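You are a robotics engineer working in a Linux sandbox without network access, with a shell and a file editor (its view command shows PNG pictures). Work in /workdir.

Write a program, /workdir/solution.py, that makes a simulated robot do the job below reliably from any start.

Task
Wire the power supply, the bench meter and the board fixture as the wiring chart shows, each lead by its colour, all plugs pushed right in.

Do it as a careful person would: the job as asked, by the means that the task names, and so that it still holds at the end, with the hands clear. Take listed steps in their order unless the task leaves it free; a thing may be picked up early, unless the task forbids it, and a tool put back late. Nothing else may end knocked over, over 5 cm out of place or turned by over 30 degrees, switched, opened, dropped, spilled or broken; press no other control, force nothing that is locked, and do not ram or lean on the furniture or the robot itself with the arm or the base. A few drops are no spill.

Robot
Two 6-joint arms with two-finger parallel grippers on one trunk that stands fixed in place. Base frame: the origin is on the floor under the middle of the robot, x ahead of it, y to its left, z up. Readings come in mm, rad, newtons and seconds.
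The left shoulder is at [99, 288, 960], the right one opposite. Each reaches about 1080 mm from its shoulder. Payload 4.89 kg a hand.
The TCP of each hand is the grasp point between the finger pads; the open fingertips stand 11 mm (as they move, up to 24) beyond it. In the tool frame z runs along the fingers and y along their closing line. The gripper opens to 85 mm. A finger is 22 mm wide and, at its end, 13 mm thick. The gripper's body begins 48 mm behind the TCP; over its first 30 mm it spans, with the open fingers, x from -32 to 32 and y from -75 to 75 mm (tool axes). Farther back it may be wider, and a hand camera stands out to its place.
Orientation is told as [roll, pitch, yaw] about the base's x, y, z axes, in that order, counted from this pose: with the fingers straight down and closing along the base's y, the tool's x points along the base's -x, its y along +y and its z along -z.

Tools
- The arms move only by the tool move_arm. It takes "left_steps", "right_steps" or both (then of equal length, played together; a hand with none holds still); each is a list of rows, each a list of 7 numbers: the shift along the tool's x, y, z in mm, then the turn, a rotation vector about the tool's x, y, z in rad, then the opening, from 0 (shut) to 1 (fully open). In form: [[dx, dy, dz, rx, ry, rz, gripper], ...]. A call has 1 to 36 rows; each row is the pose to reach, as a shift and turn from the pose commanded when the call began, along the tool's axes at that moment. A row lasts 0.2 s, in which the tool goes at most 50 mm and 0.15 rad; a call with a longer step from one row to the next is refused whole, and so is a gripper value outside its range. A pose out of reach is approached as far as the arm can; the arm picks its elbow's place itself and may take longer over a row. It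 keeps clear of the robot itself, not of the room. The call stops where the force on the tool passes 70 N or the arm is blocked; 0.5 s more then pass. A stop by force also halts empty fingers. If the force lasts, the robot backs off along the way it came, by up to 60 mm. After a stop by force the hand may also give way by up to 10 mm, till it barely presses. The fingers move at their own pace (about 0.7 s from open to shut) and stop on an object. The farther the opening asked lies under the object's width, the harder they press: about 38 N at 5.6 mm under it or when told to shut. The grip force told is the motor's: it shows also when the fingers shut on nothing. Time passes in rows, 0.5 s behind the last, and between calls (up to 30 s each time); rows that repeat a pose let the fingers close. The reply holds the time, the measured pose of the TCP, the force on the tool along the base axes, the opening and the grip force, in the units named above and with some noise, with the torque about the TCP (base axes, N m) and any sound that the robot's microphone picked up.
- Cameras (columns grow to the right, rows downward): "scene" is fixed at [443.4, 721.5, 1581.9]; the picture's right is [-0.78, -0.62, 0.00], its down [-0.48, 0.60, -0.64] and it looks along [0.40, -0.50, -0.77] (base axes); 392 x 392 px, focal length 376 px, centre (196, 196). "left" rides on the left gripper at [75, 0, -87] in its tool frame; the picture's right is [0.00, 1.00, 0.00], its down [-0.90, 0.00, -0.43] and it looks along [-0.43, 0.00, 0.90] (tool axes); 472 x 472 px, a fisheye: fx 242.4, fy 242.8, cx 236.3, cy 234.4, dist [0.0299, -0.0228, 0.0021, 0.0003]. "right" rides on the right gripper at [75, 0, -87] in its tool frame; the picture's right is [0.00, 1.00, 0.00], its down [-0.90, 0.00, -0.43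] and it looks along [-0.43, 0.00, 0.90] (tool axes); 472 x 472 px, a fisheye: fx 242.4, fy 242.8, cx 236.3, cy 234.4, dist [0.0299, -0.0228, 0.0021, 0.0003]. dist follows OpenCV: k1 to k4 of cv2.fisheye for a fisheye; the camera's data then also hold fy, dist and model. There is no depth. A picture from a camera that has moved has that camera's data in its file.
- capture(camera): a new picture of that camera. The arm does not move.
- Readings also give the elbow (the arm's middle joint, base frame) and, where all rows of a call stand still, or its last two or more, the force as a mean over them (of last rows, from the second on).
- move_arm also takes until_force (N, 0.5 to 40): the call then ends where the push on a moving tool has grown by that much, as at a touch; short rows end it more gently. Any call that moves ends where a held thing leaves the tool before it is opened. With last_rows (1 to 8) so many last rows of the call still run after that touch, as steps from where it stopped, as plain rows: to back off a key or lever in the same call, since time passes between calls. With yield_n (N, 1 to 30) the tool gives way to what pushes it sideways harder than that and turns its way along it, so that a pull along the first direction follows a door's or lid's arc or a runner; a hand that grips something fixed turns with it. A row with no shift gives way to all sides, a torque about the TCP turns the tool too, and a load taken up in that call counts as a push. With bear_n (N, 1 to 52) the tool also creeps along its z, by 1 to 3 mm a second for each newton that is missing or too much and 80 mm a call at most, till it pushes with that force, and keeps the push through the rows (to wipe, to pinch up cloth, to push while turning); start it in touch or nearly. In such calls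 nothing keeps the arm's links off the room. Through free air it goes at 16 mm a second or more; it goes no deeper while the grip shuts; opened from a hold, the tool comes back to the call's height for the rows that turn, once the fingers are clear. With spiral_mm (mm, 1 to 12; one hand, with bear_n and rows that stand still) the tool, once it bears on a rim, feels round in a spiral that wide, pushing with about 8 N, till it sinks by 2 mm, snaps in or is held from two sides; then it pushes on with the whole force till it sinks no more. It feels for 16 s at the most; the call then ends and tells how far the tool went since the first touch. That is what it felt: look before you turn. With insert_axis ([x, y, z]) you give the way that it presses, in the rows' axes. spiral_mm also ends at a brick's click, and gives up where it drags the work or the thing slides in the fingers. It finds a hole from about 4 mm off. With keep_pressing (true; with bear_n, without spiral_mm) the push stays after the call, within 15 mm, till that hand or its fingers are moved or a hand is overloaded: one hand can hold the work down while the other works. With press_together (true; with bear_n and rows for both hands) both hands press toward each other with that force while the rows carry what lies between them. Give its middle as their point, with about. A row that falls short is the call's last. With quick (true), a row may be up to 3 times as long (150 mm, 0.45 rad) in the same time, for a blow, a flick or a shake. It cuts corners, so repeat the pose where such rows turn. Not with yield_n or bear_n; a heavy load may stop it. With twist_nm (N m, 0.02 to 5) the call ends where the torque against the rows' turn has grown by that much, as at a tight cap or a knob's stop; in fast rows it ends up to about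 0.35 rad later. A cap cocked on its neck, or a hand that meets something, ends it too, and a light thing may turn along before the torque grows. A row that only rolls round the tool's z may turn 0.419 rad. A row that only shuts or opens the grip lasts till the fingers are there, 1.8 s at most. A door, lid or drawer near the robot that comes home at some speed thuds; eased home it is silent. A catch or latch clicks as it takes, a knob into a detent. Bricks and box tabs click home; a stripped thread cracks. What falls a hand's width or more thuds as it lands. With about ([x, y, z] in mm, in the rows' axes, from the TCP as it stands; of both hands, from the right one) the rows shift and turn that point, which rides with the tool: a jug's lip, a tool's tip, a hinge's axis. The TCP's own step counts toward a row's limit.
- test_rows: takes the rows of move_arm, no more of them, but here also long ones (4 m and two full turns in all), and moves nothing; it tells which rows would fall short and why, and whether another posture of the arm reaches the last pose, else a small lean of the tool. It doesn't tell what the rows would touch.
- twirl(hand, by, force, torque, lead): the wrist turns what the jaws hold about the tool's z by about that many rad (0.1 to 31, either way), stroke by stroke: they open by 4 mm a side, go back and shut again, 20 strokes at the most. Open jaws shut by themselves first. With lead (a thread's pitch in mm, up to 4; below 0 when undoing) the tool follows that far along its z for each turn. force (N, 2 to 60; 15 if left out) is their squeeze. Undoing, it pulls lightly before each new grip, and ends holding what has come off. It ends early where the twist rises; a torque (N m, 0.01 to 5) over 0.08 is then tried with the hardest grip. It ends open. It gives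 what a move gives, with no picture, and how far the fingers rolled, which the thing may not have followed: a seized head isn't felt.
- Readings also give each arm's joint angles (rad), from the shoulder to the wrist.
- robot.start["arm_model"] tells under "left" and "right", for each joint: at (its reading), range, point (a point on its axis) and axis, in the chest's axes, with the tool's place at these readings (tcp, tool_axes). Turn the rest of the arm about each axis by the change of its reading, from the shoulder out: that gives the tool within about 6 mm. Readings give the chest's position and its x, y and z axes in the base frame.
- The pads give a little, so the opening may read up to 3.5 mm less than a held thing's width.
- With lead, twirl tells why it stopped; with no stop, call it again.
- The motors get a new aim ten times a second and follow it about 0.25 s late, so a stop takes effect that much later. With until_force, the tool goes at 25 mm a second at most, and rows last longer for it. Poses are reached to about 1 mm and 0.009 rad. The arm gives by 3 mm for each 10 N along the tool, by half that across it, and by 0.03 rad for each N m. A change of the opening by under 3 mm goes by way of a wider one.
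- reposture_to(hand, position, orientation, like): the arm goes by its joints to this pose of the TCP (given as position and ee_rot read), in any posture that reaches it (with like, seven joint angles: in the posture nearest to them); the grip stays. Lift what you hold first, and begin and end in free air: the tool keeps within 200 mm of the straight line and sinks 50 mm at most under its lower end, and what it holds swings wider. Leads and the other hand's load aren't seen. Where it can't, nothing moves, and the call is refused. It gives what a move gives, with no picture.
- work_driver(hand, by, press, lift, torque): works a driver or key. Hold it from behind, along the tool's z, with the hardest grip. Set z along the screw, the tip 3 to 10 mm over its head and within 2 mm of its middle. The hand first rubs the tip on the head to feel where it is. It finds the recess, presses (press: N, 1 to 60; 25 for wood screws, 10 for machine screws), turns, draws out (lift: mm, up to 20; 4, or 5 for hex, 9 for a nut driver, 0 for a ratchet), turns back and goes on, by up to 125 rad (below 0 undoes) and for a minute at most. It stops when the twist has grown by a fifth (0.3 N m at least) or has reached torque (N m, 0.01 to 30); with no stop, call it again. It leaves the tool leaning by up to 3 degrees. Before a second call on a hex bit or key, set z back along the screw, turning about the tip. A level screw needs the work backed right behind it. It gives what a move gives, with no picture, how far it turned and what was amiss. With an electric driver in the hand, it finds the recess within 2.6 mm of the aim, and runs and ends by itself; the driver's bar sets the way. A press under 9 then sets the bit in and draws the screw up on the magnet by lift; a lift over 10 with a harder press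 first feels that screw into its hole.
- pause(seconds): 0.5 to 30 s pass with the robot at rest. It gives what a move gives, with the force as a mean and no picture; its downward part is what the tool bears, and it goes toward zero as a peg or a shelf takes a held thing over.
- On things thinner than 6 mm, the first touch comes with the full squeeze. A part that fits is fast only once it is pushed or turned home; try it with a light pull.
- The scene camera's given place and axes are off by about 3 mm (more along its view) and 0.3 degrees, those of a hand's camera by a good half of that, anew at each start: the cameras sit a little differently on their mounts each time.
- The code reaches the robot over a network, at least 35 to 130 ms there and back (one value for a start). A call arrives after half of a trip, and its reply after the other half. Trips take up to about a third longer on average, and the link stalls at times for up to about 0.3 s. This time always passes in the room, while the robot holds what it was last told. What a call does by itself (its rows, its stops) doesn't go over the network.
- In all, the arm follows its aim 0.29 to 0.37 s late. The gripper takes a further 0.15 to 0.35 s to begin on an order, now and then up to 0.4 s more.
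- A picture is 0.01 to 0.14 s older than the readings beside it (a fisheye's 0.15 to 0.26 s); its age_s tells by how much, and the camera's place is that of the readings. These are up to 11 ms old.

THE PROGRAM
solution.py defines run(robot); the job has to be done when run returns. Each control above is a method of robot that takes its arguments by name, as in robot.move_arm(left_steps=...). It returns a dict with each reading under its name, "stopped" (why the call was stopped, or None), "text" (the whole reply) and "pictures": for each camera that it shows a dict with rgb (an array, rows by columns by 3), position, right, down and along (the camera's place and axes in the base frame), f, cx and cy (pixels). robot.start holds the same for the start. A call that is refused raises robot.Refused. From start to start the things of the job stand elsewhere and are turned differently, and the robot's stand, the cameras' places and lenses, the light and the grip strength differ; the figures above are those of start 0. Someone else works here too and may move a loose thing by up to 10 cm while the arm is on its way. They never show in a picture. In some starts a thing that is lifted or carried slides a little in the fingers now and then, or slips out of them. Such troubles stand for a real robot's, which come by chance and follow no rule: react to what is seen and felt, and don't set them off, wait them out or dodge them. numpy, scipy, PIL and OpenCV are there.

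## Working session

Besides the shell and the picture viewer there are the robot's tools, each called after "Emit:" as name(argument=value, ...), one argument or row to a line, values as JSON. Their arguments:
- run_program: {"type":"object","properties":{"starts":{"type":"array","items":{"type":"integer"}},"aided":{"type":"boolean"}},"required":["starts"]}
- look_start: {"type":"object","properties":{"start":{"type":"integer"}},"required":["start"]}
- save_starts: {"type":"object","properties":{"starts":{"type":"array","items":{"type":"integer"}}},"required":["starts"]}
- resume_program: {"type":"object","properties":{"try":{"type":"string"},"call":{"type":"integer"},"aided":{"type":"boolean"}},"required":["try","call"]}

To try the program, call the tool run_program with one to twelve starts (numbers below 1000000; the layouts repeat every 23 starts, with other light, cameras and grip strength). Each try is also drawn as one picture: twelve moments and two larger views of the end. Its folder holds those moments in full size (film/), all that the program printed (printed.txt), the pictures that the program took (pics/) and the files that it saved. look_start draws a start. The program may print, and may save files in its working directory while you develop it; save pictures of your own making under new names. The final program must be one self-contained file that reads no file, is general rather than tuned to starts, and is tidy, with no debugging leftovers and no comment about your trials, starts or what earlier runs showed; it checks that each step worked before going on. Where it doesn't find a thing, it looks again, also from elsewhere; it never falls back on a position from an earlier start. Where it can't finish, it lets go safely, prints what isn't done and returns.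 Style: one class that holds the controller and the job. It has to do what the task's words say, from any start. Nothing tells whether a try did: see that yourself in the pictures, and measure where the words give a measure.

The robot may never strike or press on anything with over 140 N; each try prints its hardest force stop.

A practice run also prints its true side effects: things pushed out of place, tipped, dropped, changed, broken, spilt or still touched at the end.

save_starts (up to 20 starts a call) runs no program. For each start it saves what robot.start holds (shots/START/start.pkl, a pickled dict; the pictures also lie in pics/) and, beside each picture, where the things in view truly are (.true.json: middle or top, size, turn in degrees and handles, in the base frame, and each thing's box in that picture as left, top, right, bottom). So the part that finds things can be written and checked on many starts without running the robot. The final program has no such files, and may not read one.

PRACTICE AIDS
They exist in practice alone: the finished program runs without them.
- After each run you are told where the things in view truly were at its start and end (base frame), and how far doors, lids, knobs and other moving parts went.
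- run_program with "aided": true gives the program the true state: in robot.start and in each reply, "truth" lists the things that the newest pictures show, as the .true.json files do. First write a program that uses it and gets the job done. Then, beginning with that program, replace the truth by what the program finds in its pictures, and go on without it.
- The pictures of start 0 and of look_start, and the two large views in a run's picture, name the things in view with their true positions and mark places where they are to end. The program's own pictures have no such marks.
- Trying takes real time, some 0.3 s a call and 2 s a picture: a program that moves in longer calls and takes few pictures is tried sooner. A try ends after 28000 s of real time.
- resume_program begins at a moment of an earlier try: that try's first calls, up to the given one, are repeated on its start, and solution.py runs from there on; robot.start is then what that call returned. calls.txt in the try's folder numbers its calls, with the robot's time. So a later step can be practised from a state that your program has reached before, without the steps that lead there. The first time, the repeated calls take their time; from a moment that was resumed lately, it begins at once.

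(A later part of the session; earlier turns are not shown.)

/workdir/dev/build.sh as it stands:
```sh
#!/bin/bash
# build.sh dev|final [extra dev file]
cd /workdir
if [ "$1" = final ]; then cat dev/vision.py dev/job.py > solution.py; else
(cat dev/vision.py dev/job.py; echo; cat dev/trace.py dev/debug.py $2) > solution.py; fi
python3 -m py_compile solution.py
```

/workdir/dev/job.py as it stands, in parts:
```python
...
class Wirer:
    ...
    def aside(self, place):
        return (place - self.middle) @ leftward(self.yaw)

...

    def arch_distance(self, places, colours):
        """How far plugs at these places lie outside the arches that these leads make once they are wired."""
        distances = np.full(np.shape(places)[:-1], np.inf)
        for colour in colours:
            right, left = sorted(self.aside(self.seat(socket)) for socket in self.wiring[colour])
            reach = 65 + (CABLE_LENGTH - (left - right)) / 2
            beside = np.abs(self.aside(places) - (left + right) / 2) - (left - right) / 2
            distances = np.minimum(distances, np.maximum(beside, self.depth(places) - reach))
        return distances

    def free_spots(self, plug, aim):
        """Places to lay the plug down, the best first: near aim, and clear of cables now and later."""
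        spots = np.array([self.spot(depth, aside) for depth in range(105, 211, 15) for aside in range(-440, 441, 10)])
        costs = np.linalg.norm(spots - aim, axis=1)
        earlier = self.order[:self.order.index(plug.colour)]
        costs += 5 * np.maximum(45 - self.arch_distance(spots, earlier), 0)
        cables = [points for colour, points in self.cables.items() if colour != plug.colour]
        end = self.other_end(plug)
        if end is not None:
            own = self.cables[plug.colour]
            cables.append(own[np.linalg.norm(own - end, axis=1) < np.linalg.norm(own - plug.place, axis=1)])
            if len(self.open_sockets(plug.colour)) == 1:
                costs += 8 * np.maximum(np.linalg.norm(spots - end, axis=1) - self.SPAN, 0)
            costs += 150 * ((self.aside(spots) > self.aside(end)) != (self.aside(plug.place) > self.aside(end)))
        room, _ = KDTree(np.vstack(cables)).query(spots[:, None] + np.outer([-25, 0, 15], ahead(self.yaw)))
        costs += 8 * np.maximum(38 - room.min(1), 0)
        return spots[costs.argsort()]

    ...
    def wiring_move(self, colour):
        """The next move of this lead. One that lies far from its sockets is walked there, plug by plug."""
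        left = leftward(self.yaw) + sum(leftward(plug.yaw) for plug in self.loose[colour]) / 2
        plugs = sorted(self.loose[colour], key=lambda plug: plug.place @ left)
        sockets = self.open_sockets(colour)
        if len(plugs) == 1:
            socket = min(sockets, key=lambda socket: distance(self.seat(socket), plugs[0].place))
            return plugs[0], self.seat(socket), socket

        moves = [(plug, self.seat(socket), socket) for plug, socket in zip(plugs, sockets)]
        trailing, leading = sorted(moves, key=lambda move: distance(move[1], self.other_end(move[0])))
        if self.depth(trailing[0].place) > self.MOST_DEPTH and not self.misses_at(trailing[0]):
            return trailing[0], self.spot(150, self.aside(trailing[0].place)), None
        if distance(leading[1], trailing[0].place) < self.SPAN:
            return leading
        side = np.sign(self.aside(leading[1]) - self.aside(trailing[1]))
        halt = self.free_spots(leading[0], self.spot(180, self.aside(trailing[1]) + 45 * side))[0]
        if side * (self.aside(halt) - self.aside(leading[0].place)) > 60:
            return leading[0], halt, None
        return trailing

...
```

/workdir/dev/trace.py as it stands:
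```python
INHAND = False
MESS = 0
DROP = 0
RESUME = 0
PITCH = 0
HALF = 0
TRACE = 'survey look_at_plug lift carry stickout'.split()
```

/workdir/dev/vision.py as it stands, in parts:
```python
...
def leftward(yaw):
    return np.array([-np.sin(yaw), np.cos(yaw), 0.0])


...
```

View /tmp/m.png

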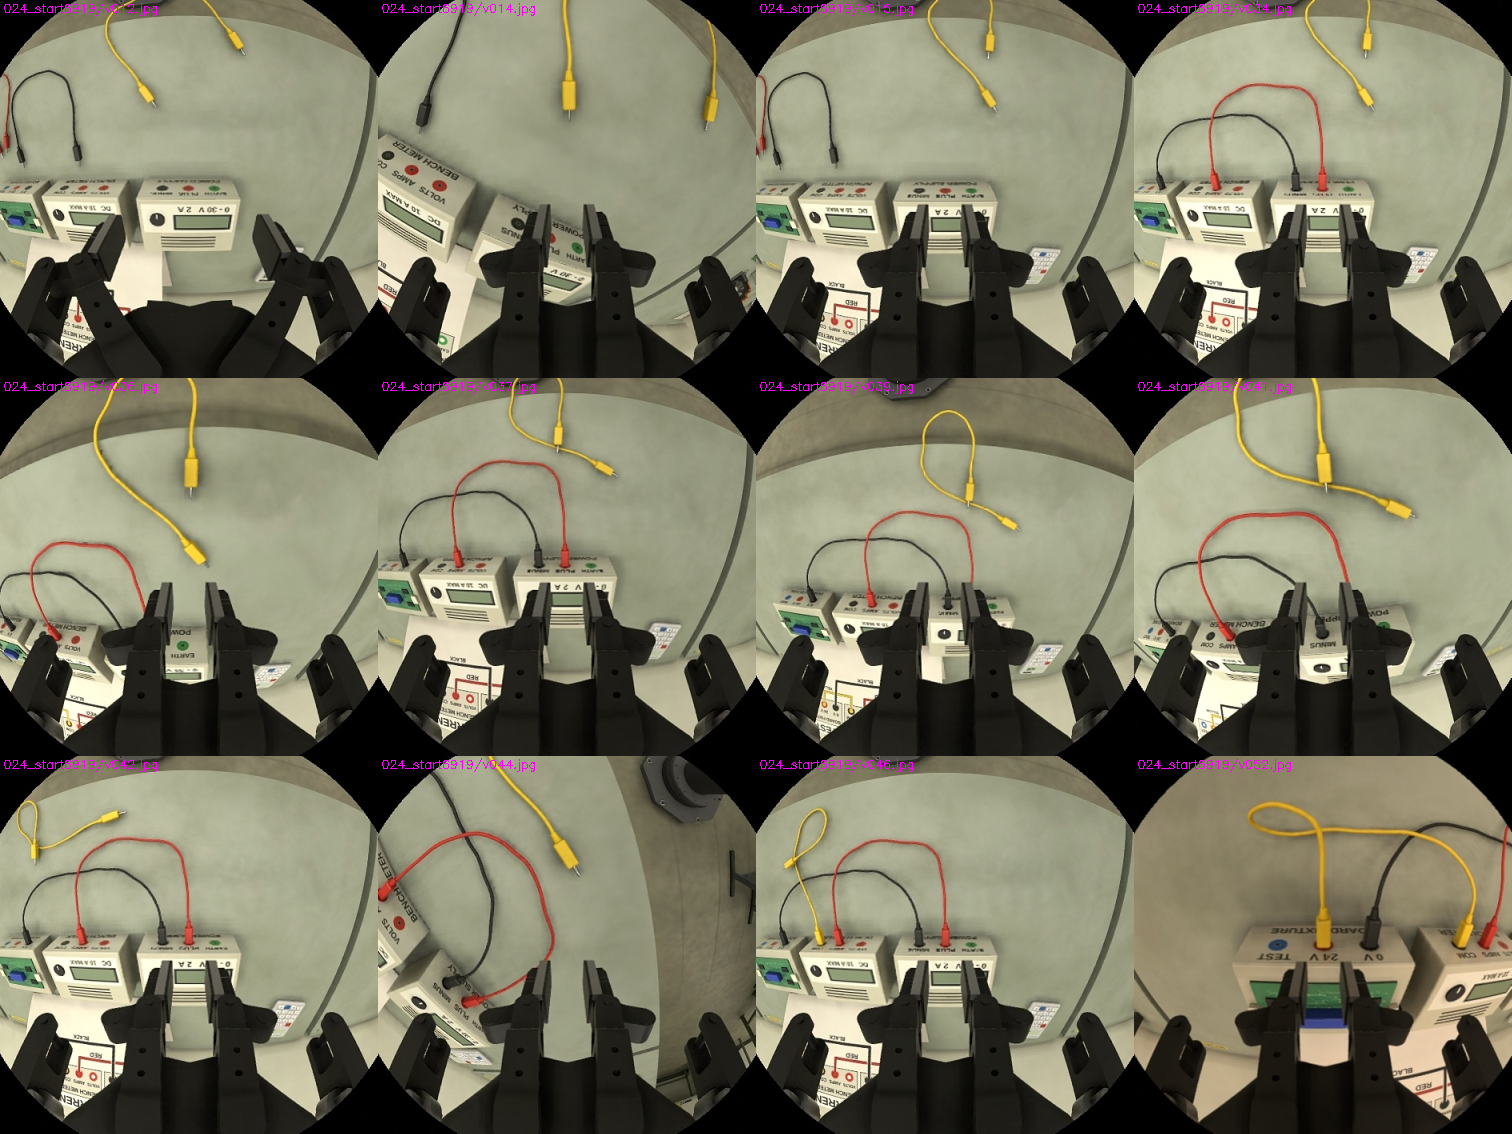

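```bash
cd /workdir; python3 - <<'E'
s=open('dev/job.py').read()
old='''            costs += 150 * ((self.aside(spots) > self.aside(end)) != (self.aside(plug.place) > self.aside(end)))
'''
new='''            on_left = (plug.place - end) @ self.left_of_lead(plug.colour) > 0
            costs += 150 * ((self.aside(spots) > self.aside(end)) != on_left)
'''
assert old in s; s=s.replace(old,new)
old='''        left = leftward(self.yaw) + sum(leftward(plug.yaw) for plug in self.loose[colour]) / 2
        plugs = sorted(self.loose[colour], key=lambda plug: plug.place @ left)
'''
new='''        plugs = sorted(self.loose[colour], key=lambda plug: plug.place @ self.left_of_lead(colour))
'''
assert old in s; s=s.replace(old,new)
old='''    def arch_distance(self'''
new='''    def left_of_lead(self, colour):
        """The way from a lead's right end to its left one. Ends that changed sides would twist it into a loop."""
        return leftward(self.yaw) + sum(leftward(plug.yaw) for plug in self.loose[colour]) / 2

    def arch_distance(self'''
assert old in s; s=s.replace(old,new)
open('dev/job.py','w').write(s)
E
dev/build.sh dev
```

```text
(no output)
```

Emit:
run_program(
  starts=[6919,249,11519,13819,11520,11514,11516,11503],
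)

```text
start 6919: the program ran to its end; ended at 570 s after 307 calls; force stops 0; side effects: none; picture: runs/025_start6919/film.png
truly, at the start (base frame, mm): yellow test lead middle [586.0, 179.0, 735.0]; yellow test plug middle [638.0, 315.0, 746.0], turned -57.0 degrees; yellow test plug middle [730.0, 172.0, 746.0], turned -57.0 degrees; black test lead middle [709.0, -62.0, 743.0]; black test plug middle [828.0, 23.0, 746.0], turned -91.0 degrees; black test plug middle [823.0, -148.0, 746.0], turned -88.0 degrees; red test lead middle [698.0, -130.0, 744.0]; red test plug middle [834.0, -67.0, 746.0], turned -99.0 degrees; red test plug middle [794.0, -232.0, 746.0], turned -97.0 degrees
truly, at the end (base frame, mm): yellow test lead middle [756.0, -81.0, 758.0]; yellow test plug middle [872.0, -5.0, 780.0], turned -90.0 degrees; yellow test plug middle [872.0, -160.0, 780.0], turned -90.0 degrees; black test lead middle [781.0, 39.0, 757.0]; black test plug middle [872.0, 195.0, 780.0], turned -90.0 degrees; black test plug middle [872.0, -115.0, 780.0], turned -90.0 degrees; red test lead middle [759.0, 138.0, 758.0]; red test plug middle [872.0, 240.0, 780.0], turned -90.0 degrees; red test plug middle [872.0, 40.0, 780.0], turned -90.0 degrees
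Done: all six plugs are right in.

start 249: the program ran to its end; ended at 574 s after 307 calls; force stops 0; side effects: none; picture: runs/025_start249/film.png
truly, at the start (base frame, mm): yellow test lead middle [586.0, 179.0, 735.0]; yellow test plug middle [638.0, 315.0, 746.0], turned -57.0 degrees; yellow test plug middle [730.0, 172.0, 746.0], turned -57.0 degrees; black test lead middle [709.0, -62.0, 743.0]; black test plug middle [828.0, 23.0, 746.0], turned -91.0 degrees; black test plug middle [823.0, -148.0, 746.0], turned -88.0 degrees; red test lead middle [698.0, -130.0, 744.0]; red test plug middle [834.0, -67.0, 746.0], turned -99.0 degrees; red test plug middle [794.0, -232.0, 746.0], turned -97.0 degrees
truly, at the end (base frame, mm): yellow test lead middle [756.0, -81.0, 758.0]; yellow test plug middle [872.0, -5.0, 780.0], turned -90.0 degrees; yellow test plug middle [872.0, -160.0, 780.0], turned -90.0 degrees; black test lead middle [781.0, 39.0, 757.0]; black test plug middle [872.0, 194.0, 780.0], turned -89.0 degrees; black test plug middle [872.0, -115.0, 780.0], turned -90.0 degrees; red test lead middle [759.0, 138.0, 758.0]; red test plug middle [872.0, 240.0, 780.0], turned -90.0 degrees; red test plug middle [872.0, 40.0, 780.0], turned -90.0 degrees
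Done: all six plugs are right in.

start 11519: the program ran to its end; ended at 588 s after 316 calls; force stops 0; side effects: none; picture: runs/025_start11519/film.png
truly, at the start (base frame, mm): yellow test lead middle [586.0, 179.0, 735.0]; yellow test plug middle [638.0, 315.0, 746.0], turned -57.0 degrees; yellow test plug middle [730.0, 172.0, 746.0], turned -57.0 degrees; black test lead middle [709.0, -62.0, 743.0]; black test plug middle [828.0, 23.0, 746.0], turned -91.0 degrees; black test plug middle [823.0, -148.0, 746.0], turned -88.0 degrees; red test lead middle [698.0, -130.0, 744.0]; red test plug middle [834.0, -67.0, 746.0], turned -99.0 degrees; red test plug middle [794.0, -232.0, 746.0], turned -97.0 degrees
truly, at the end (base frame, mm): yellow test lead middle [756.0, -81.0, 758.0]; yellow test plug middle [872.0, -5.0, 780.0], turned -90.0 degrees; yellow test plug middle [872.0, -160.0, 780.0], turned -90.0 degrees; black test lead middle [781.0, 39.0, 757.0]; black test plug middle [872.0, 194.0, 780.0], turned -90.0 degrees; black test plug middle [872.0, -115.0, 780.0], turned -90.0 degrees; red test lead middle [759.0, 139.0, 758.0]; red test plug middle [872.0, 240.0, 780.0], turned -90.0 degrees; red test plug middle [872.0, 40.0, 780.0], turned -90.0 degrees
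Done: all six plugs are right in.

start 13819: the program ran to its end; ended at 550 s after 307 calls; force stops 0; side effects: none; picture: runs/025_start13819/film.png
truly, at the start (base frame, mm): yellow test lead middle [586.0, 179.0, 735.0]; yellow test plug middle [638.0, 315.0, 746.0], turned -57.0 degrees; yellow test plug middle [730.0, 172.0, 746.0], turned -57.0 degrees; black test lead middle [709.0, -62.0, 743.0]; black test plug middle [828.0, 23.0, 746.0], turned -91.0 degrees; black test plug middle [823.0, -148.0, 746.0], turned -88.0 degrees; red test lead middle [698.0, -130.0, 744.0]; red test plug middle [834.0, -67.0, 746.0], turned -99.0 degrees; red test plug middle [794.0, -232.0, 746.0], turned -97.0 degrees
truly, at the end (base frame, mm): yellow test lead middle [756.0, -81.0, 758.0]; yellow test plug middle [872.0, -5.0, 780.0], turned -90.0 degrees; yellow test plug middle [872.0, -160.0, 780.0], turned -90.0 degrees; black test lead middle [781.0, 39.0, 757.0]; black test plug middle [872.0, 194.0, 780.0], turned -89.0 degrees; black test plug middle [872.0, -115.0, 780.0], turned -90.0 degrees; red test lead middle [759.0, 138.0, 758.0]; red test plug middle [872.0, 240.0, 780.0], turned -90.0 degrees; red test plug middle [872.0, 40.0, 780.0], turned -90.0 degrees
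Done: all six plugs are right in.

start 11520: the program ran to its end; ended at 615 s after 327 calls; force stops 0; side effects: none; picture: runs/025_start11520/film.png
truly, at the start (base frame, mm): yellow test lead middle [584.0, 348.0, 737.0]; yellow test plug middle [663.0, 470.0, 746.0], turned -69.0 degrees; yellow test plug middle [724.0, 311.0, 746.0], turned -69.0 degrees; black test lead middle [634.0, 120.0, 743.0]; black test plug middle [774.0, 166.0, 746.0], turned -108.0 degrees; black test plug middle [716.0, -2.0, 747.0], turned -110.0 degrees; red test lead middle [674.0, -14.0, 743.0]; red test plug middle [814.0, 24.0, 746.0], turned -111.0 degrees; red test plug middle [754.0, -135.0, 746.0], turned -111.0 degrees
truly, at the end (base frame, mm): yellow test lead middle [756.0, 69.0, 758.0]; yellow test plug middle [872.0, 145.0, 780.0], turned -90.0 degrees; yellow test plug middle [872.0, -10.0, 780.0], turned -90.0 degrees; black test lead middle [781.0, 191.0, 757.0]; black test plug middle [872.0, 345.0, 780.0], turned -90.0 degrees; black test plug middle [872.0, 35.0, 780.0], turned -90.0 degrees; red test lead middle [759.0, 289.0, 758.0]; red test plug middle [872.0, 390.0, 780.0], turned -90.0 degrees; red test plug middle [872.0, 190.0, 780.0], turned -90.0 degrees
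Done: all six plugs are right in.

start 11514: the program ran to its end; ended at 600 s after 309 calls; force stops 0; side effects: none; picture: runs/025_start11514/film.png
truly, at the start (base frame, mm): yellow test lead middle [622.0, 326.0, 742.0]; yellow test plug middle [715.0, 434.0, 746.0], turned -75.0 degrees; yellow test plug middle [758.0, 270.0, 747.0], turned -78.0 degrees; black test lead middle [674.0, 185.0, 744.0]; black test plug middle [817.0, 212.0, 746.0], turned -116.0 degrees; black test plug middle [745.0, 58.0, 746.0], turned -116.0 degrees; red test lead middle [671.0, 33.0, 743.0]; red test plug middle [816.0, 40.0, 746.0], turned -123.0 degrees; red test plug middle [724.0, -102.0, 746.0], turned -123.0 degrees
truly, at the end (base frame, mm): yellow test lead middle [756.0, 18.0, 758.0]; yellow test plug middle [872.0, 95.0, 780.0], turned -90.0 degrees; yellow test plug middle [872.0, -60.0, 780.0], turned -90.0 degrees; black test lead middle [781.0, 139.0, 757.0]; black test plug middle [872.0, 294.0, 780.0], turned -90.0 degrees; black test plug middle [872.0, -15.0, 780.0], turned -90.0 degrees; red test lead middle [759.0, 239.0, 758.0]; red test plug middle [872.0, 340.0, 780.0], turned -90.0 degrees; red test plug middle [872.0, 140.0, 780.0], turned -90.0 degrees
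Done: all six plugs are right in.

start 11516: the program ran to its end; ended at 605 s after 308 calls; force stops 0; side effects: none; picture: runs/025_start11516/film.png
truly, at the start (base frame, mm): yellow test lead middle [687.0, 443.0, 743.0]; yellow test plug middle [828.0, 479.0, 746.0], turned -111.0 degrees; yellow test plug middle [766.0, 321.0, 746.0], turned -111.0 degrees; black test lead middle [699.0, 52.0, 744.0]; black test plug middle [801.0, 155.0, 746.0], turned -81.0 degrees; black test plug middle [829.0, -13.0, 746.0], turned -81.0 degrees; red test lead middle [705.0, -73.0, 743.0]; red test plug middle [805.0, 32.0, 746.0], turned -79.0 degrees; red test plug middle [837.0, -135.0, 746.0], turned -79.0 degrees
truly, at the end (base frame, mm): yellow test lead middle [756.0, 69.0, 758.0]; yellow test plug middle [872.0, 145.0, 780.0], turned -90.0 degrees; yellow test plug middle [872.0, -10.0, 780.0], turned -90.0 degrees; black test lead middle [781.0, 191.0, 757.0]; black test plug middle [872.0, 344.0, 780.0], turned -90.0 degrees; black test plug middle [872.0, 35.0, 780.0], turned -91.0 degrees; red test lead middle [759.0, 287.0, 758.0]; red test plug middle [872.0, 390.0, 780.0], turned -90.0 degrees; red test plug middle [872.0, 190.0, 780.0], turned -90.0 degrees
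Done: all six plugs are right in.

start 11503: the program ran to its end; ended at 569 s after 286 calls; force stops 0; side effects: none; picture: runs/025_start11503/film.png
truly, at the start (base frame, mm): yellow test lead middle [686.0, 540.0, 743.0]; yellow test plug middle [830.0, 554.0, 746.0], turned -120.0 degrees; yellow test plug middle [745.0, 407.0, 747.0], turned -121.0 degrees; black test lead middle [705.0, 365.0, 743.0]; black test plug middle [850.0, 359.0, 746.0], turned -128.0 degrees; black test plug middle [745.0, 226.0, 746.0], turned -128.0 degrees; red test lead middle [687.0, 28.0, 743.0]; red test plug middle [809.0, 107.0, 746.0], turned -93.0 degrees; red test plug middle [801.0, -63.0, 746.0], turned -93.0 degrees
truly, at the end (base frame, mm): yellow test lead middle [756.0, 119.0, 758.0]; yellow test plug middle [872.0, 195.0, 780.0], turned -90.0 degrees; yellow test plug middle [872.0, 40.0, 780.0], turned -90.0 degrees; black test lead middle [781.0, 239.0, 757.0]; black test plug middle [872.0, 394.0, 780.0], turned -90.0 degrees; black test plug middle [872.0, 85.0, 780.0], turned -90.0 degrees; red test lead middle [759.0, 337.0, 758.0]; red test plug middle [872.0, 440.0, 780.0], turned -90.0 degrees; red test plug middle [872.0, 240.0, 780.0], turned -90.0 degrees
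Done: all six plugs are right in.
```

```bash
cd /workdir; dev/build.sh final; cp solution.py dev/final_v3.py; awk 'length>120' solution.py | wc -l; grep -nE "truth|open\(|pickle|imwrite|DEV" solution.py; wc -l solution.py; python3 -c "print([s%23 for s in range(23000,23012)])"
```

```text
0
1074 solution.py
[0, 1, 2, 3, 4, 5, 6, 7, 8, 9, 10, 11]
```

Emit:
run_program(
  starts=[23000,23001,23002,23003,23004,23005,23006,23007,23008,23009,23010,23011],
)

```text
start 23000: the program ran to its end; ended at 554 s after 291 calls; force stops 0; side effects: none; picture: runs/026_start23000/film.png
truly, at the start (base frame, mm): yellow test lead middle [675.0, 468.0, 743.0]; yellow test plug middle [793.0, 554.0, 746.0], turned -90.0 degrees; yellow test plug middle [794.0, 384.0, 746.0], turned -90.0 degrees; black test lead middle [638.0, 263.0, 743.0]; black test plug middle [756.0, 348.0, 746.0], turned -90.0 degrees; black test plug middle [755.0, 178.0, 746.0], turned -90.0 degrees; red test lead middle [695.0, -36.0, 743.0]; red test plug middle [798.0, 67.0, 746.0], turned -81.0 degrees; red test plug middle [826.0, -100.0, 746.0], turned -81.0 degrees
truly, at the end (base frame, mm): yellow test lead middle [756.0, 119.0, 758.0]; yellow test plug middle [872.0, 195.0, 780.0], turned -90.0 degrees; yellow test plug middle [872.0, 40.0, 780.0], turned -90.0 degrees; black test lead middle [781.0, 239.0, 757.0]; black test plug middle [872.0, 395.0, 780.0], turned -90.0 degrees; black test plug middle [872.0, 85.0, 780.0], turned -90.0 degrees; red test lead middle [759.0, 339.0, 758.0]; red test plug middle [872.0, 440.0, 780.0], turned -90.0 degrees; red test plug middle [872.0, 240.0, 780.0], turned -90.0 degrees
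Done: all six plugs are right in.

start 23001: the program ran to its end; ended at 473 s after 264 calls; force stops 0; side effects: none; picture: runs/026_start23001/film.png
truly, at the start (base frame, mm): yellow test lead middle [754.0, 372.0, 743.0]; yellow test plug middle [898.0, 385.0, 746.0], turned -121.0 degrees; yellow test plug middle [812.0, 239.0, 746.0], turned -121.0 degrees; black test lead middle [641.0, -20.0, 743.0]; black test plug middle [785.0, -6.0, 746.0], turned -120.0 degrees; black test plug middle [700.0, -153.0, 746.0], turned -120.0 degrees; red test lead middle [704.0, -309.0, 743.0]; red test plug middle [775.0, -182.0, 746.0], turned -65.0 degrees; red test plug middle [847.0, -336.0, 746.0], turned -65.0 degrees
truly, at the end (base frame, mm): yellow test lead middle [756.0, -81.0, 758.0]; yellow test plug middle [872.0, -5.0, 780.0], turned -90.0 degrees; yellow test plug middle [872.0, -160.0, 780.0], turned -90.0 degrees; black test lead middle [781.0, 39.0, 757.0]; black test plug middle [872.0, 194.0, 780.0], turned -89.0 degrees; black test plug middle [872.0, -115.0, 780.0], turned -90.0 degrees; red test lead middle [759.0, 138.0, 757.0]; red test plug middle [872.0, 240.0, 780.0], turned -90.0 degrees; red test plug middle [872.0, 40.0, 780.0], turned -90.0 degrees
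Done: all six plugs are right in.

start 23002: the program ran to its end; ended at 553 s after 295 calls; force stops 0; side effects: none; picture: runs/026_start23002/film.png
truly, at the start (base frame, mm): yellow test lead middle [737.0, 454.0, 743.0]; yellow test plug middle [870.0, 514.0, 746.0], turned -101.0 degrees; yellow test plug middle [836.0, 347.0, 746.0], turned -101.0 degrees; black test lead middle [613.0, 65.0, 742.0]; black test plug middle [682.0, 193.0, 746.0], turned -64.0 degrees; black test plug middle [756.0, 40.0, 746.0], turned -64.0 degrees; red test lead middle [728.0, -143.0, 743.0]; red test plug middle [812.0, -25.0, 746.0], turned -71.0 degrees; red test plug middle [867.0, -186.0, 746.0], turned -71.0 degrees
truly, at the end (base frame, mm): yellow test lead middle [756.0, 19.0, 758.0]; yellow test plug middle [872.0, 95.0, 780.0], turned -90.0 degrees; yellow test plug middle [872.0, -60.0, 780.0], turned -90.0 degrees; black test lead middle [782.0, 139.0, 757.0]; black test plug middle [872.0, 295.0, 780.0], turned -90.0 degrees; black test plug middle [872.0, -15.0, 780.0], turned -90.0 degrees; red test lead middle [759.0, 238.0, 758.0]; red test plug middle [872.0, 340.0, 780.0], turned -90.0 degrees; red test plug middle [872.0, 140.0, 780.0], turned -90.0 degrees
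Done: all six plugs are right in.

start 23003: the program ran to its end; ended at 525 s after 286 calls; force stops 0; side effects: none; picture: runs/026_start23003/film.png
truly, at the start (base frame, mm): yellow test lead middle [686.0, 540.0, 743.0]; yellow test plug middle [830.0, 554.0, 746.0], turned -120.0 degrees; yellow test plug middle [745.0, 407.0, 747.0], turned -121.0 degrees; black test lead middle [705.0, 365.0, 743.0]; black test plug middle [850.0, 359.0, 746.0], turned -128.0 degrees; black test plug middle [745.0, 226.0, 746.0], turned -128.0 degrees; red test lead middle [687.0, 28.0, 743.0]; red test plug middle [809.0, 107.0, 746.0], turned -93.0 degrees; red test plug middle [801.0, -63.0, 746.0], turned -93.0 degrees
truly, at the end (base frame, mm): yellow test lead middle [756.0, 119.0, 758.0]; yellow test plug middle [872.0, 195.0, 780.0], turned -90.0 degrees; yellow test plug middle [872.0, 40.0, 780.0], turned -90.0 degrees; black test lead middle [781.0, 239.0, 757.0]; black test plug middle [872.0, 395.0, 780.0], turned -90.0 degrees; black test plug middle [872.0, 85.0, 780.0], turned -90.0 degrees; red test lead middle [759.0, 338.0, 758.0]; red test plug middle [872.0, 440.0, 780.0], turned -90.0 degrees; red test plug middle [872.0, 240.0, 780.0], turned -90.0 degrees
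Done: all six plugs are right in.

start 23004: the program ran to its end; ended at 566 s after 305 calls; force stops 0; side effects: none; picture: runs/026_start23004/film.png
truly, at the start (base frame, mm): yellow test lead middle [681.0, 327.0, 743.0]; yellow test plug middle [825.0, 336.0, 746.0], turned -122.0 degrees; yellow test plug middle [736.0, 192.0, 747.0], turned -123.0 degrees; black test lead middle [693.0, 150.0, 743.0]; black test plug middle [798.0, 250.0, 746.0], turned -82.0 degrees; black test plug middle [821.0, 81.0, 746.0], turned -82.0 degrees; red test lead middle [753.0, -267.0, 743.0]; red test plug middle [803.0, -130.0, 746.0], turned -56.0 degrees; red test plug middle [898.0, -271.0, 746.0], turned -56.0 degrees
truly, at the end (base frame, mm): yellow test lead middle [755.0, 20.0, 759.0]; yellow test plug middle [872.0, 95.0, 780.0], turned -90.0 degrees; yellow test plug middle [872.0, -60.0, 780.0], turned -90.0 degrees; black test lead middle [782.0, 139.0, 756.0]; black test plug middle [872.0, 295.0, 780.0], turned -90.0 degrees; black test plug middle [872.0, -15.0, 780.0], turned -90.0 degrees; red test lead middle [759.0, 238.0, 758.0]; red test plug middle [872.0, 339.0, 780.0], turned -89.0 degrees; red test plug middle [872.0, 140.0, 780.0], turned -90.0 degrees
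Done: all six plugs are right in.

start 23005: the program ran to its end; ended at 502 s after 282 calls; force stops 0; side effects: none; picture: runs/026_start23005/film.png
truly, at the start (base frame, mm): yellow test lead middle [662.0, 342.0, 743.0]; yellow test plug middle [764.0, 446.0, 746.0], turned -80.0 degrees; yellow test plug middle [792.0, 278.0, 746.0], turned -80.0 degrees; black test lead middle [680.0, 34.0, 743.0]; black test plug middle [779.0, 140.0, 746.0], turned -79.0 degrees; black test plug middle [812.0, -26.0, 746.0], turned -79.0 degrees; red test lead middle [670.0, -236.0, 743.0]; red test plug middle [761.0, -122.0, 746.0], turned -75.0 degrees; red test plug middle [806.0, -286.0, 746.0], turned -75.0 degrees
truly, at the end (base frame, mm): yellow test lead middle [756.0, -31.0, 758.0]; yellow test plug middle [872.0, 45.0, 780.0], turned -90.0 degrees; yellow test plug middle [872.0, -110.0, 780.0], turned -90.0 degrees; black test lead middle [781.0, 90.0, 757.0]; black test plug middle [872.0, 244.0, 780.0], turned -90.0 degrees; black test plug middle [872.0, -65.0, 780.0], turned -90.0 degrees; red test lead middle [759.0, 188.0, 758.0]; red test plug middle [872.0, 290.0, 780.0], turned -90.0 degrees; red test plug middle [872.0, 90.0, 780.0], turned -90.0 degrees
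Done: all six plugs are right in.

start 23006: the program ran to its end; ended at 580 s after 305 calls; force stops 0; side effects: none; picture: runs/026_start23006/film.png
truly, at the start (base frame, mm): yellow test lead middle [677.0, 397.0, 743.0]; yellow test plug middle [821.0, 418.0, 746.0], turned -118.0 degrees; yellow test plug middle [742.0, 267.0, 746.0], turned -118.0 degrees; black test lead middle [713.0, 118.0, 743.0]; black test plug middle [841.0, 186.0, 746.0], turned -98.0 degrees; black test plug middle [817.0, 17.0, 746.0], turned -98.0 degrees; red test lead middle [653.0, -174.0, 743.0]; red test plug middle [767.0, -84.0, 746.0], turned -87.0 degrees; red test plug middle [775.0, -254.0, 746.0], turned -87.0 degrees
truly, at the end (base frame, mm): yellow test lead middle [756.0, -31.0, 758.0]; yellow test plug middle [872.0, 45.0, 780.0], turned -90.0 degrees; yellow test plug middle [872.0, -110.0, 780.0], turned -90.0 degrees; black test lead middle [781.0, 89.0, 757.0]; black test plug middle [872.0, 244.0, 780.0], turned -90.0 degrees; black test plug middle [872.0, -65.0, 780.0], turned -90.0 degrees; red test lead middle [759.0, 188.0, 758.0]; red test plug middle [872.0, 290.0, 780.0], turned -90.0 degrees; red test plug middle [872.0, 90.0, 780.0], turned -90.0 degrees
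Done: all six plugs are right in.

start 23007: the program ran to its end; ended at 492 s after 264 calls; force stops 0; side effects: none; picture: runs/026_start23007/film.png
truly, at the start (base frame, mm): yellow test lead middle [691.0, 204.0, 743.0]; yellow test plug middle [730.0, 344.0, 746.0], turned -52.0 degrees; yellow test plug middle [836.0, 211.0, 746.0], turned -52.0 degrees; black test lead middle [634.0, -14.0, 742.0]; black test plug middle [714.0, 108.0, 746.0], turned -69.0 degrees; black test plug middle [774.0, -51.0, 746.0], turned -69.0 degrees; red test lead middle [668.0, -208.0, 743.0]; red test plug middle [809.0, -173.0, 746.0], turned -112.0 degrees; red test plug middle [746.0, -331.0, 746.0], turned -112.0 degrees
truly, at the end (base frame, mm): yellow test lead middle [756.0, -81.0, 758.0]; yellow test plug middle [872.0, -5.0, 780.0], turned -90.0 degrees; yellow test plug middle [872.0, -160.0, 780.0], turned -90.0 degrees; black test lead middle [781.0, 39.0, 757.0]; black test plug middle [872.0, 195.0, 780.0], turned -90.0 degrees; black test plug middle [872.0, -115.0, 780.0], turned -90.0 degrees; red test lead middle [759.0, 138.0, 758.0]; red test plug middle [872.0, 240.0, 780.0], turned -90.0 degrees; red test plug middle [872.0, 40.0, 780.0], turned -90.0 degrees
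Done: all six plugs are right in.

start 23008: the program ran to its end; ended at 544 s after 286 calls; force stops 0; side effects: none; picture: runs/026_start23008/film.png
truly, at the start (base frame, mm): yellow test lead middle [685.0, 483.0, 743.0]; yellow test plug middle [828.0, 509.0, 746.0], turned -115.0 degrees; yellow test plug middle [755.0, 356.0, 746.0], turned -115.0 degrees; black test lead middle [671.0, 159.0, 743.0]; black test plug middle [726.0, 293.0, 746.0], turned -58.0 degrees; black test plug middle [815.0, 149.0, 746.0], turned -58.0 degrees; red test lead middle [670.0, -31.0, 743.0]; red test plug middle [786.0, 57.0, 746.0], turned -88.0 degrees; red test plug middle [790.0, -113.0, 746.0], turned -88.0 degrees
truly, at the end (base frame, mm): yellow test lead middle [756.0, 69.0, 758.0]; yellow test plug middle [872.0, 145.0, 780.0], turned -90.0 degrees; yellow test plug middle [872.0, -10.0, 780.0], turned -90.0 degrees; black test lead middle [781.0, 189.0, 757.0]; black test plug middle [872.0, 344.0, 780.0], turned -90.0 degrees; black test plug middle [872.0, 35.0, 780.0], turned -90.0 degrees; red test lead middle [759.0, 288.0, 758.0]; red test plug middle [872.0, 390.0, 780.0], turned -90.0 degrees; red test plug middle [872.0, 190.0, 780.0], turned -90.0 degrees
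Done: all six plugs are right in.

start 23009: the program ran to its end; ended at 487 s after 263 calls; force stops 0; side effects: none; picture: runs/026_start23009/film.png
truly, at the start (base frame, mm): yellow test lead middle [642.0, 195.0, 743.0]; yellow test plug middle [694.0, 331.0, 746.0], turned -57.0 degrees; yellow test plug middle [787.0, 188.0, 746.0], turned -57.0 degrees; black test lead middle [697.0, 8.0, 743.0]; black test plug middle [799.0, 105.0, 746.0], turned -79.0 degrees; black test plug middle [833.0, -61.0, 746.0], turned -79.0 degrees; red test lead middle [657.0, -219.0, 743.0]; red test plug middle [716.0, -86.0, 746.0], turned -60.0 degrees; red test plug middle [802.0, -232.0, 746.0], turned -60.0 degrees
truly, at the end (base frame, mm): yellow test lead middle [756.0, -81.0, 758.0]; yellow test plug middle [872.0, -5.0, 780.0], turned -90.0 degrees; yellow test plug middle [872.0, -160.0, 780.0], turned -90.0 degrees; black test lead middle [779.0, 44.0, 758.0]; black test plug middle [872.0, 195.0, 780.0], turned -90.0 degrees; black test plug middle [872.0, -115.0, 780.0], turned -90.0 degrees; red test lead middle [759.0, 139.0, 758.0]; red test plug middle [872.0, 240.0, 780.0], turned -90.0 degrees; red test plug middle [872.0, 40.0, 780.0], turned -90.0 degrees
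Done: all six plugs are right in.

start 23010: the program ran to its end; ended at 493 s after 262 calls; force stops 0; side effects: none; picture: runs/026_start23010/film.png
truly, at the start (base frame, mm): yellow test lead middle [653.0, 295.0, 743.0]; yellow test plug middle [787.0, 350.0, 746.0], turned -104.0 degrees; yellow test plug middle [747.0, 185.0, 746.0], turned -104.0 degrees; black test lead middle [595.0, -54.0, 740.0]; black test plug middle [714.0, 29.0, 746.0], turned -91.0 degrees; black test plug middle [711.0, -141.0, 746.0], turned -91.0 degrees; red test lead middle [703.0, -334.0, 743.0]; red test plug middle [757.0, -199.0, 746.0], turned -57.0 degrees; red test plug middle [848.0, -342.0, 746.0], turned -57.0 degrees
truly, at the end (base frame, mm): yellow test lead middle [756.0, -81.0, 758.0]; yellow test plug middle [872.0, -5.0, 780.0], turned -90.0 degrees; yellow test plug middle [872.0, -160.0, 780.0], turned -90.0 degrees; black test lead middle [782.0, 39.0, 757.0]; black test plug middle [872.0, 195.0, 780.0], turned -90.0 degrees; black test plug middle [872.0, -115.0, 780.0], turned -90.0 degrees; red test lead middle [759.0, 138.0, 758.0]; red test plug middle [872.0, 240.0, 780.0], turned -90.0 degrees; red test plug middle [872.0, 40.0, 780.0], turned -90.0 degrees
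Done: all six plugs are right in.

start 23011: the program ran to its end; ended at 508 s after 274 calls; force stops 0; side effects: none; picture: runs/026_start23011/film.png
truly, at the start (base frame, mm): yellow test lead middle [685.0, 342.0, 743.0]; yellow test plug middle [766.0, 462.0, 746.0], turned -70.0 degrees; yellow test plug middle [825.0, 303.0, 746.0], turned -70.0 degrees; black test lead middle [624.0, 74.0, 742.0]; black test plug middle [685.0, 206.0, 746.0], turned -61.0 degrees; black test plug middle [768.0, 58.0, 746.0], turned -61.0 degrees; red test lead middle [725.0, -159.0, 743.0]; red test plug middle [816.0, -46.0, 746.0], turned -75.0 degrees; red test plug middle [862.0, -209.0, 746.0], turned -74.0 degrees
truly, at the end (base frame, mm): yellow test lead middle [756.0, 19.0, 758.0]; yellow test plug middle [872.0, 94.0, 780.0], turned -90.0 degrees; yellow test plug middle [872.0, -60.0, 780.0], turned -90.0 degrees; black test lead middle [781.0, 139.0, 757.0]; black test plug middle [872.0, 294.0, 780.0], turned -90.0 degrees; black test plug middle [872.0, -15.0, 780.0], turned -90.0 degrees; red test lead middle [759.0, 238.0, 758.0]; red test plug middle [872.0, 340.0, 780.0], turned -90.0 degrees; red test plug middle [872.0, 140.0, 780.0], turned -90.0 degrees
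Done: all six plugs are right in.
```

Emit:
run_program(
  starts=[23012,23013,23014,23015,23016,23017,23018,23019,23020,23021,23022],
)

```text
start 23012: the program ran to its end; ended at 513 s after 265 calls; force stops 0; side effects: none; picture: runs/027_start23012/film.png
truly, at the start (base frame, mm): yellow test lead middle [727.0, 482.0, 743.0]; yellow test plug middle [858.0, 544.0, 746.0], turned -100.0 degrees; yellow test plug middle [827.0, 377.0, 746.0], turned -100.0 degrees; black test lead middle [618.0, 219.0, 742.0]; black test plug middle [757.0, 262.0, 746.0], turned -109.0 degrees; black test plug middle [702.0, 101.0, 746.0], turned -109.0 degrees; red test lead middle [698.0, -185.0, 743.0]; red test plug middle [751.0, -50.0, 746.0], turned -57.0 degrees; red test plug middle [843.0, -193.0, 746.0], turned -57.0 degrees
truly, at the end (base frame, mm): yellow test lead middle [756.0, 69.0, 758.0]; yellow test plug middle [872.0, 145.0, 780.0], turned -90.0 degrees; yellow test plug middle [872.0, -10.0, 780.0], turned -90.0 degrees; black test lead middle [781.0, 190.0, 757.0]; black test plug middle [872.0, 345.0, 780.0], turned -90.0 degrees; black test plug middle [872.0, 35.0, 780.0], turned -90.0 degrees; red test lead middle [759.0, 288.0, 758.0]; red test plug middle [872.0, 390.0, 780.0], turned -90.0 degrees; red test plug middle [872.0, 190.0, 780.0], turned -90.0 degrees
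Done: all six plugs are right in.

start 23013: the program ran to its end; ended at 497 s after 272 calls; force stops 0; side effects: none; picture: runs/027_start23013/film.png
truly, at the start (base frame, mm): yellow test lead middle [628.0, 345.0, 742.0]; yellow test plug middle [741.0, 437.0, 746.0], turned -86.0 degrees; yellow test plug middle [751.0, 268.0, 746.0], turned -86.0 degrees; black test lead middle [646.0, 83.0, 743.0]; black test plug middle [781.0, 136.0, 746.0], turned -105.0 degrees; black test plug middle [738.0, -29.0, 746.0], turned -105.0 degrees; red test lead middle [754.0, -308.0, 743.0]; red test plug middle [815.0, -177.0, 746.0], turned -61.0 degrees; red test plug middle [898.0, -325.0, 746.0], turned -61.0 degrees
truly, at the end (base frame, mm): yellow test lead middle [756.0, -31.0, 758.0]; yellow test plug middle [872.0, 45.0, 780.0], turned -90.0 degrees; yellow test plug middle [872.0, -110.0, 780.0], turned -90.0 degrees; black test lead middle [781.0, 91.0, 757.0]; black test plug middle [872.0, 245.0, 780.0], turned -90.0 degrees; black test plug middle [872.0, -65.0, 780.0], turned -90.0 degrees; red test lead middle [759.0, 189.0, 758.0]; red test plug middle [872.0, 290.0, 780.0], turned -90.0 degrees; red test plug middle [872.0, 90.0, 780.0], turned -90.0 degrees
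Done: all six plugs are right in.

start 23014: the program ran to its end; ended at 612 s after 309 calls; force stops 0; side effects: none; picture: runs/027_start23014/film.png
truly, at the start (base frame, mm): yellow test lead middle [622.0, 326.0, 742.0]; yellow test plug middle [715.0, 434.0, 746.0], turned -75.0 degrees; yellow test plug middle [758.0, 270.0, 747.0], turned -78.0 degrees; black test lead middle [674.0, 185.0, 744.0]; black test plug middle [817.0, 212.0, 746.0], turned -116.0 degrees; black test plug middle [745.0, 58.0, 746.0], turned -116.0 degrees; red test lead middle [671.0, 33.0, 743.0]; red test plug middle [816.0, 40.0, 746.0], turned -123.0 degrees; red test plug middle [724.0, -102.0, 746.0], turned -123.0 degrees
truly, at the end (base frame, mm): yellow test lead middle [756.0, 19.0, 758.0]; yellow test plug middle [872.0, 95.0, 780.0], turned -90.0 degrees; yellow test plug middle [872.0, -60.0, 780.0], turned -90.0 degrees; black test lead middle [782.0, 139.0, 757.0]; black test plug middle [872.0, 295.0, 780.0], turned -90.0 degrees; black test plug middle [872.0, -15.0, 780.0], turned -90.0 degrees; red test lead middle [759.0, 239.0, 758.0]; red test plug middle [872.0, 340.0, 780.0], turned -90.0 degrees; red test plug middle [872.0, 140.0, 780.0], turned -90.0 degrees
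Done: all six plugs are right in.

start 23015: the program ran to its end; ended at 540 s after 285 calls; force stops 0; side effects: none; picture: runs/027_start23015/film.png
truly, at the start (base frame, mm): yellow test lead middle [625.0, 425.0, 742.0]; yellow test plug middle [750.0, 499.0, 746.0], turned -95.0 degrees; yellow test plug middle [734.0, 330.0, 746.0], turned -95.0 degrees; black test lead middle [636.0, 188.0, 742.0]; black test plug middle [778.0, 222.0, 746.0], turned -112.0 degrees; black test plug middle [713.0, 65.0, 746.0], turned -112.0 degrees; red test lead middle [717.0, -50.0, 743.0]; red test plug middle [837.0, 32.0, 746.0], turned -91.0 degrees; red test plug middle [833.0, -137.0, 746.0], turned -91.0 degrees
truly, at the end (base frame, mm): yellow test lead middle [756.0, 69.0, 758.0]; yellow test plug middle [872.0, 145.0, 780.0], turned -90.0 degrees; yellow test plug middle [872.0, -10.0, 780.0], turned -90.0 degrees; black test lead middle [781.0, 191.0, 757.0]; black test plug middle [872.0, 345.0, 780.0], turned -90.0 degrees; black test plug middle [872.0, 35.0, 780.0], turned -90.0 degrees; red test lead middle [759.0, 289.0, 758.0]; red test plug middle [872.0, 390.0, 780.0], turned -90.0 degrees; red test plug middle [872.0, 190.0, 780.0], turned -90.0 degrees
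Done: all six plugs are right in.

start 23016: the program ran to its end; ended at 772 s after 400 calls; force stops 0; side effects: none; picture: runs/027_start23016/film.png
truly, at the start (base frame, mm): yellow test lead middle [687.0, 443.0, 743.0]; yellow test plug middle [828.0, 479.0, 746.0], turned -111.0 degrees; yellow test plug middle [766.0, 321.0, 746.0], turned -111.0 degrees; black test lead middle [699.0, 52.0, 744.0]; black test plug middle [801.0, 155.0, 746.0], turned -81.0 degrees; black test plug middle [829.0, -13.0, 746.0], turned -81.0 degrees; red test lead middle [705.0, -73.0, 743.0]; red test plug middle [805.0, 32.0, 746.0], turned -79.0 degrees; red test plug middle [837.0, -135.0, 746.0], turned -79.0 degrees
truly, at the end (base frame, mm): yellow test lead middle [756.0, 69.0, 758.0]; yellow test plug middle [872.0, 145.0, 780.0], turned -90.0 degrees; yellow test plug middle [872.0, -10.0, 780.0], turned -90.0 degrees; black test lead middle [781.0, 191.0, 756.0]; black test plug middle [872.0, 344.0, 780.0], turned -90.0 degrees; black test plug middle [872.0, 35.0, 780.0], turned -90.0 degrees; red test lead middle [763.0, 293.0, 759.0]; red test plug middle [872.0, 390.0, 780.0], turned -90.0 degrees; red test plug middle [872.0, 190.0, 780.0], turned -90.0 degrees
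Done: all six plugs are right in.

start 23017: the program ran to its end; ended at 549 s after 283 calls; force stops 0; side effects: none; picture: runs/027_start23017/film.png
truly, at the start (base frame, mm): yellow test lead middle [667.0, 300.0, 743.0]; yellow test plug middle [807.0, 340.0, 746.0], turned -110.0 degrees; yellow test plug middle [749.0, 180.0, 746.0], turned -110.0 degrees; black test lead middle [626.0, 57.0, 742.0]; black test plug middle [771.0, 66.0, 746.0], turned -122.0 degrees; black test plug middle [681.0, -78.0, 746.0], turned -122.0 degrees; red test lead middle [689.0, -221.0, 743.0]; red test plug middle [773.0, -102.0, 746.0], turned -71.0 degrees; red test plug middle [828.0, -263.0, 746.0], turned -71.0 degrees
truly, at the end (base frame, mm): yellow test lead middle [755.0, -80.0, 759.0]; yellow test plug middle [872.0, -5.0, 780.0], turned -90.0 degrees; yellow test plug middle [872.0, -160.0, 780.0], turned -90.0 degrees; black test lead middle [781.0, 41.0, 757.0]; black test plug middle [872.0, 195.0, 780.0], turned -90.0 degrees; black test plug middle [872.0, -115.0, 780.0], turned -90.0 degrees; red test lead middle [759.0, 138.0, 758.0]; red test plug middle [872.0, 240.0, 780.0], turned -90.0 degrees; red test plug middle [872.0, 40.0, 780.0], turned -90.0 degrees
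Done: all six plugs are right in.

start 23018: the program ran to its end; ended at 500 s after 266 calls; force stops 0; side effects: none; picture: runs/027_start23018/film.png
truly, at the start (base frame, mm): yellow test lead middle [708.0, 460.0, 743.0]; yellow test plug middle [853.0, 454.0, 746.0], turned -128.0 degrees; yellow test plug middle [747.0, 320.0, 746.0], turned -128.0 degrees; black test lead middle [706.0, 121.0, 743.0]; black test plug middle [821.0, 209.0, 746.0], turned -88.0 degrees; black test plug middle [826.0, 39.0, 746.0], turned -88.0 degrees; red test lead middle [692.0, -206.0, 743.0]; red test plug middle [767.0, -81.0, 746.0], turned -67.0 degrees; red test plug middle [834.0, -237.0, 746.0], turned -67.0 degrees
truly, at the end (base frame, mm): yellow test lead middle [756.0, 19.0, 758.0]; yellow test plug middle [872.0, 95.0, 780.0], turned -90.0 degrees; yellow test plug middle [872.0, -60.0, 780.0], turned -90.0 degrees; black test lead middle [781.0, 140.0, 757.0]; black test plug middle [872.0, 295.0, 780.0], turned -90.0 degrees; black test plug middle [872.0, -15.0, 780.0], turned -90.0 degrees; red test lead middle [759.0, 238.0, 758.0]; red test plug middle [872.0, 340.0, 780.0], turned -90.0 degrees; red test plug middle [872.0, 140.0, 780.0], turned -90.0 degrees
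Done: all six plugs are right in.

start 23019: the program ran to its end; ended at 586 s after 307 calls; force stops 0; side effects: none; picture: runs/027_start23019/film.png
truly, at the start (base frame, mm): yellow test lead middle [586.0, 179.0, 735.0]; yellow test plug middle [638.0, 315.0, 746.0], turned -57.0 degrees; yellow test plug middle [730.0, 172.0, 746.0], turned -57.0 degrees; black test lead middle [709.0, -62.0, 743.0]; black test plug middle [828.0, 23.0, 746.0], turned -91.0 degrees; black test plug middle [823.0, -148.0, 746.0], turned -88.0 degrees; red test lead middle [698.0, -130.0, 744.0]; red test plug middle [834.0, -67.0, 746.0], turned -99.0 degrees; red test plug middle [794.0, -232.0, 746.0], turned -97.0 degrees
truly, at the end (base frame, mm): yellow test lead middle [756.0, -81.0, 758.0]; yellow test plug middle [872.0, -5.0, 780.0], turned -90.0 degrees; yellow test plug middle [872.0, -160.0, 780.0], turned -90.0 degrees; black test lead middle [781.0, 39.0, 757.0]; black test plug middle [872.0, 195.0, 780.0], turned -90.0 degrees; black test plug middle [872.0, -115.0, 780.0], turned -90.0 degrees; red test lead middle [759.0, 138.0, 758.0]; red test plug middle [872.0, 240.0, 780.0], turned -90.0 degrees; red test plug middle [872.0, 40.0, 780.0], turned -90.0 degrees
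Done: all six plugs are right in.

start 23020: the program ran to its end; ended at 626 s after 327 calls; force stops 0; side effects: none; picture: runs/027_start23020/film.png
truly, at the start (base frame, mm): yellow test lead middle [584.0, 348.0, 737.0]; yellow test plug middle [663.0, 470.0, 746.0], turned -69.0 degrees; yellow test plug middle [724.0, 311.0, 746.0], turned -69.0 degrees; black test lead middle [634.0, 120.0, 743.0]; black test plug middle [774.0, 166.0, 746.0], turned -108.0 degrees; black test plug middle [716.0, -2.0, 747.0], turned -110.0 degrees; red test lead middle [674.0, -14.0, 743.0]; red test plug middle [814.0, 24.0, 746.0], turned -111.0 degrees; red test plug middle [754.0, -135.0, 746.0], turned -111.0 degrees
truly, at the end (base frame, mm): yellow test lead middle [756.0, 68.0, 758.0]; yellow test plug middle [872.0, 145.0, 780.0], turned -90.0 degrees; yellow test plug middle [872.0, -10.0, 780.0], turned -90.0 degrees; black test lead middle [781.0, 191.0, 757.0]; black test plug middle [872.0, 345.0, 780.0], turned -90.0 degrees; black test plug middle [872.0, 35.0, 780.0], turned -90.0 degrees; red test lead middle [759.0, 288.0, 758.0]; red test plug middle [872.0, 390.0, 780.0], turned -90.0 degrees; red test plug middle [872.0, 190.0, 780.0], turned -90.0 degrees
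Done: all six plugs are right in.

start 23021: the program ran to its end; ended at 487 s after 265 calls; force stops 0; side effects: none; picture: runs/027_start23021/film.png
truly, at the start (base frame, mm): yellow test lead middle [656.0, 377.0, 743.0]; yellow test plug middle [767.0, 471.0, 746.0], turned -85.0 degrees; yellow test plug middle [780.0, 302.0, 746.0], turned -85.0 degrees; black test lead middle [669.0, 90.0, 743.0]; black test plug middle [748.0, 212.0, 746.0], turned -69.0 degrees; black test plug middle [810.0, 53.0, 746.0], turned -69.0 degrees; red test lead middle [726.0, -173.0, 743.0]; red test plug middle [828.0, -69.0, 746.0], turned -80.0 degrees; red test plug middle [856.0, -237.0, 746.0], turned -80.0 degrees
truly, at the end (base frame, mm): yellow test lead middle [756.0, 19.0, 758.0]; yellow test plug middle [872.0, 95.0, 780.0], turned -90.0 degrees; yellow test plug middle [872.0, -60.0, 780.0], turned -90.0 degrees; black test lead middle [781.0, 139.0, 757.0]; black test plug middle [872.0, 295.0, 780.0], turned -90.0 degrees; black test plug middle [872.0, -15.0, 780.0], turned -90.0 degrees; red test lead middle [759.0, 239.0, 758.0]; red test plug middle [872.0, 340.0, 780.0], turned -90.0 degrees; red test plug middle [872.0, 140.0, 780.0], turned -90.0 degrees
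Done: all six plugs are right in.

start 23022: the program ran to its end; ended at 486 s after 265 calls; force stops 0; side effects: none; picture: runs/027_start23022/film.png
truly, at the start (base frame, mm): yellow test lead middle [683.0, 331.0, 743.0]; yellow test plug middle [785.0, 435.0, 746.0], turned -80.0 degrees; yellow test plug middle [814.0, 268.0, 746.0], turned -80.0 degrees; black test lead middle [700.0, 147.0, 743.0]; black test plug middle [833.0, 206.0, 746.0], turned -102.0 degrees; black test plug middle [797.0, 39.0, 746.0], turned -102.0 degrees; red test lead middle [736.0, -233.0, 743.0]; red test plug middle [796.0, -100.0, 746.0], turned -60.0 degrees; red test plug middle [880.0, -248.0, 746.0], turned -60.0 degrees
truly, at the end (base frame, mm): yellow test lead middle [756.0, 19.0, 758.0]; yellow test plug middle [872.0, 95.0, 780.0], turned -90.0 degrees; yellow test plug middle [872.0, -60.0, 780.0], turned -90.0 degrees; black test lead middle [781.0, 141.0, 757.0]; black test plug middle [872.0, 295.0, 780.0], turned -90.0 degrees; black test plug middle [872.0, -15.0, 780.0], turned -90.0 degrees; red test lead middle [759.0, 239.0, 758.0]; red test plug middle [872.0, 340.0, 780.0], turned -90.0 degrees; red test plug middle [872.0, 140.0, 780.0], turned -90.0 degrees
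Done: all six plugs are right in.
```

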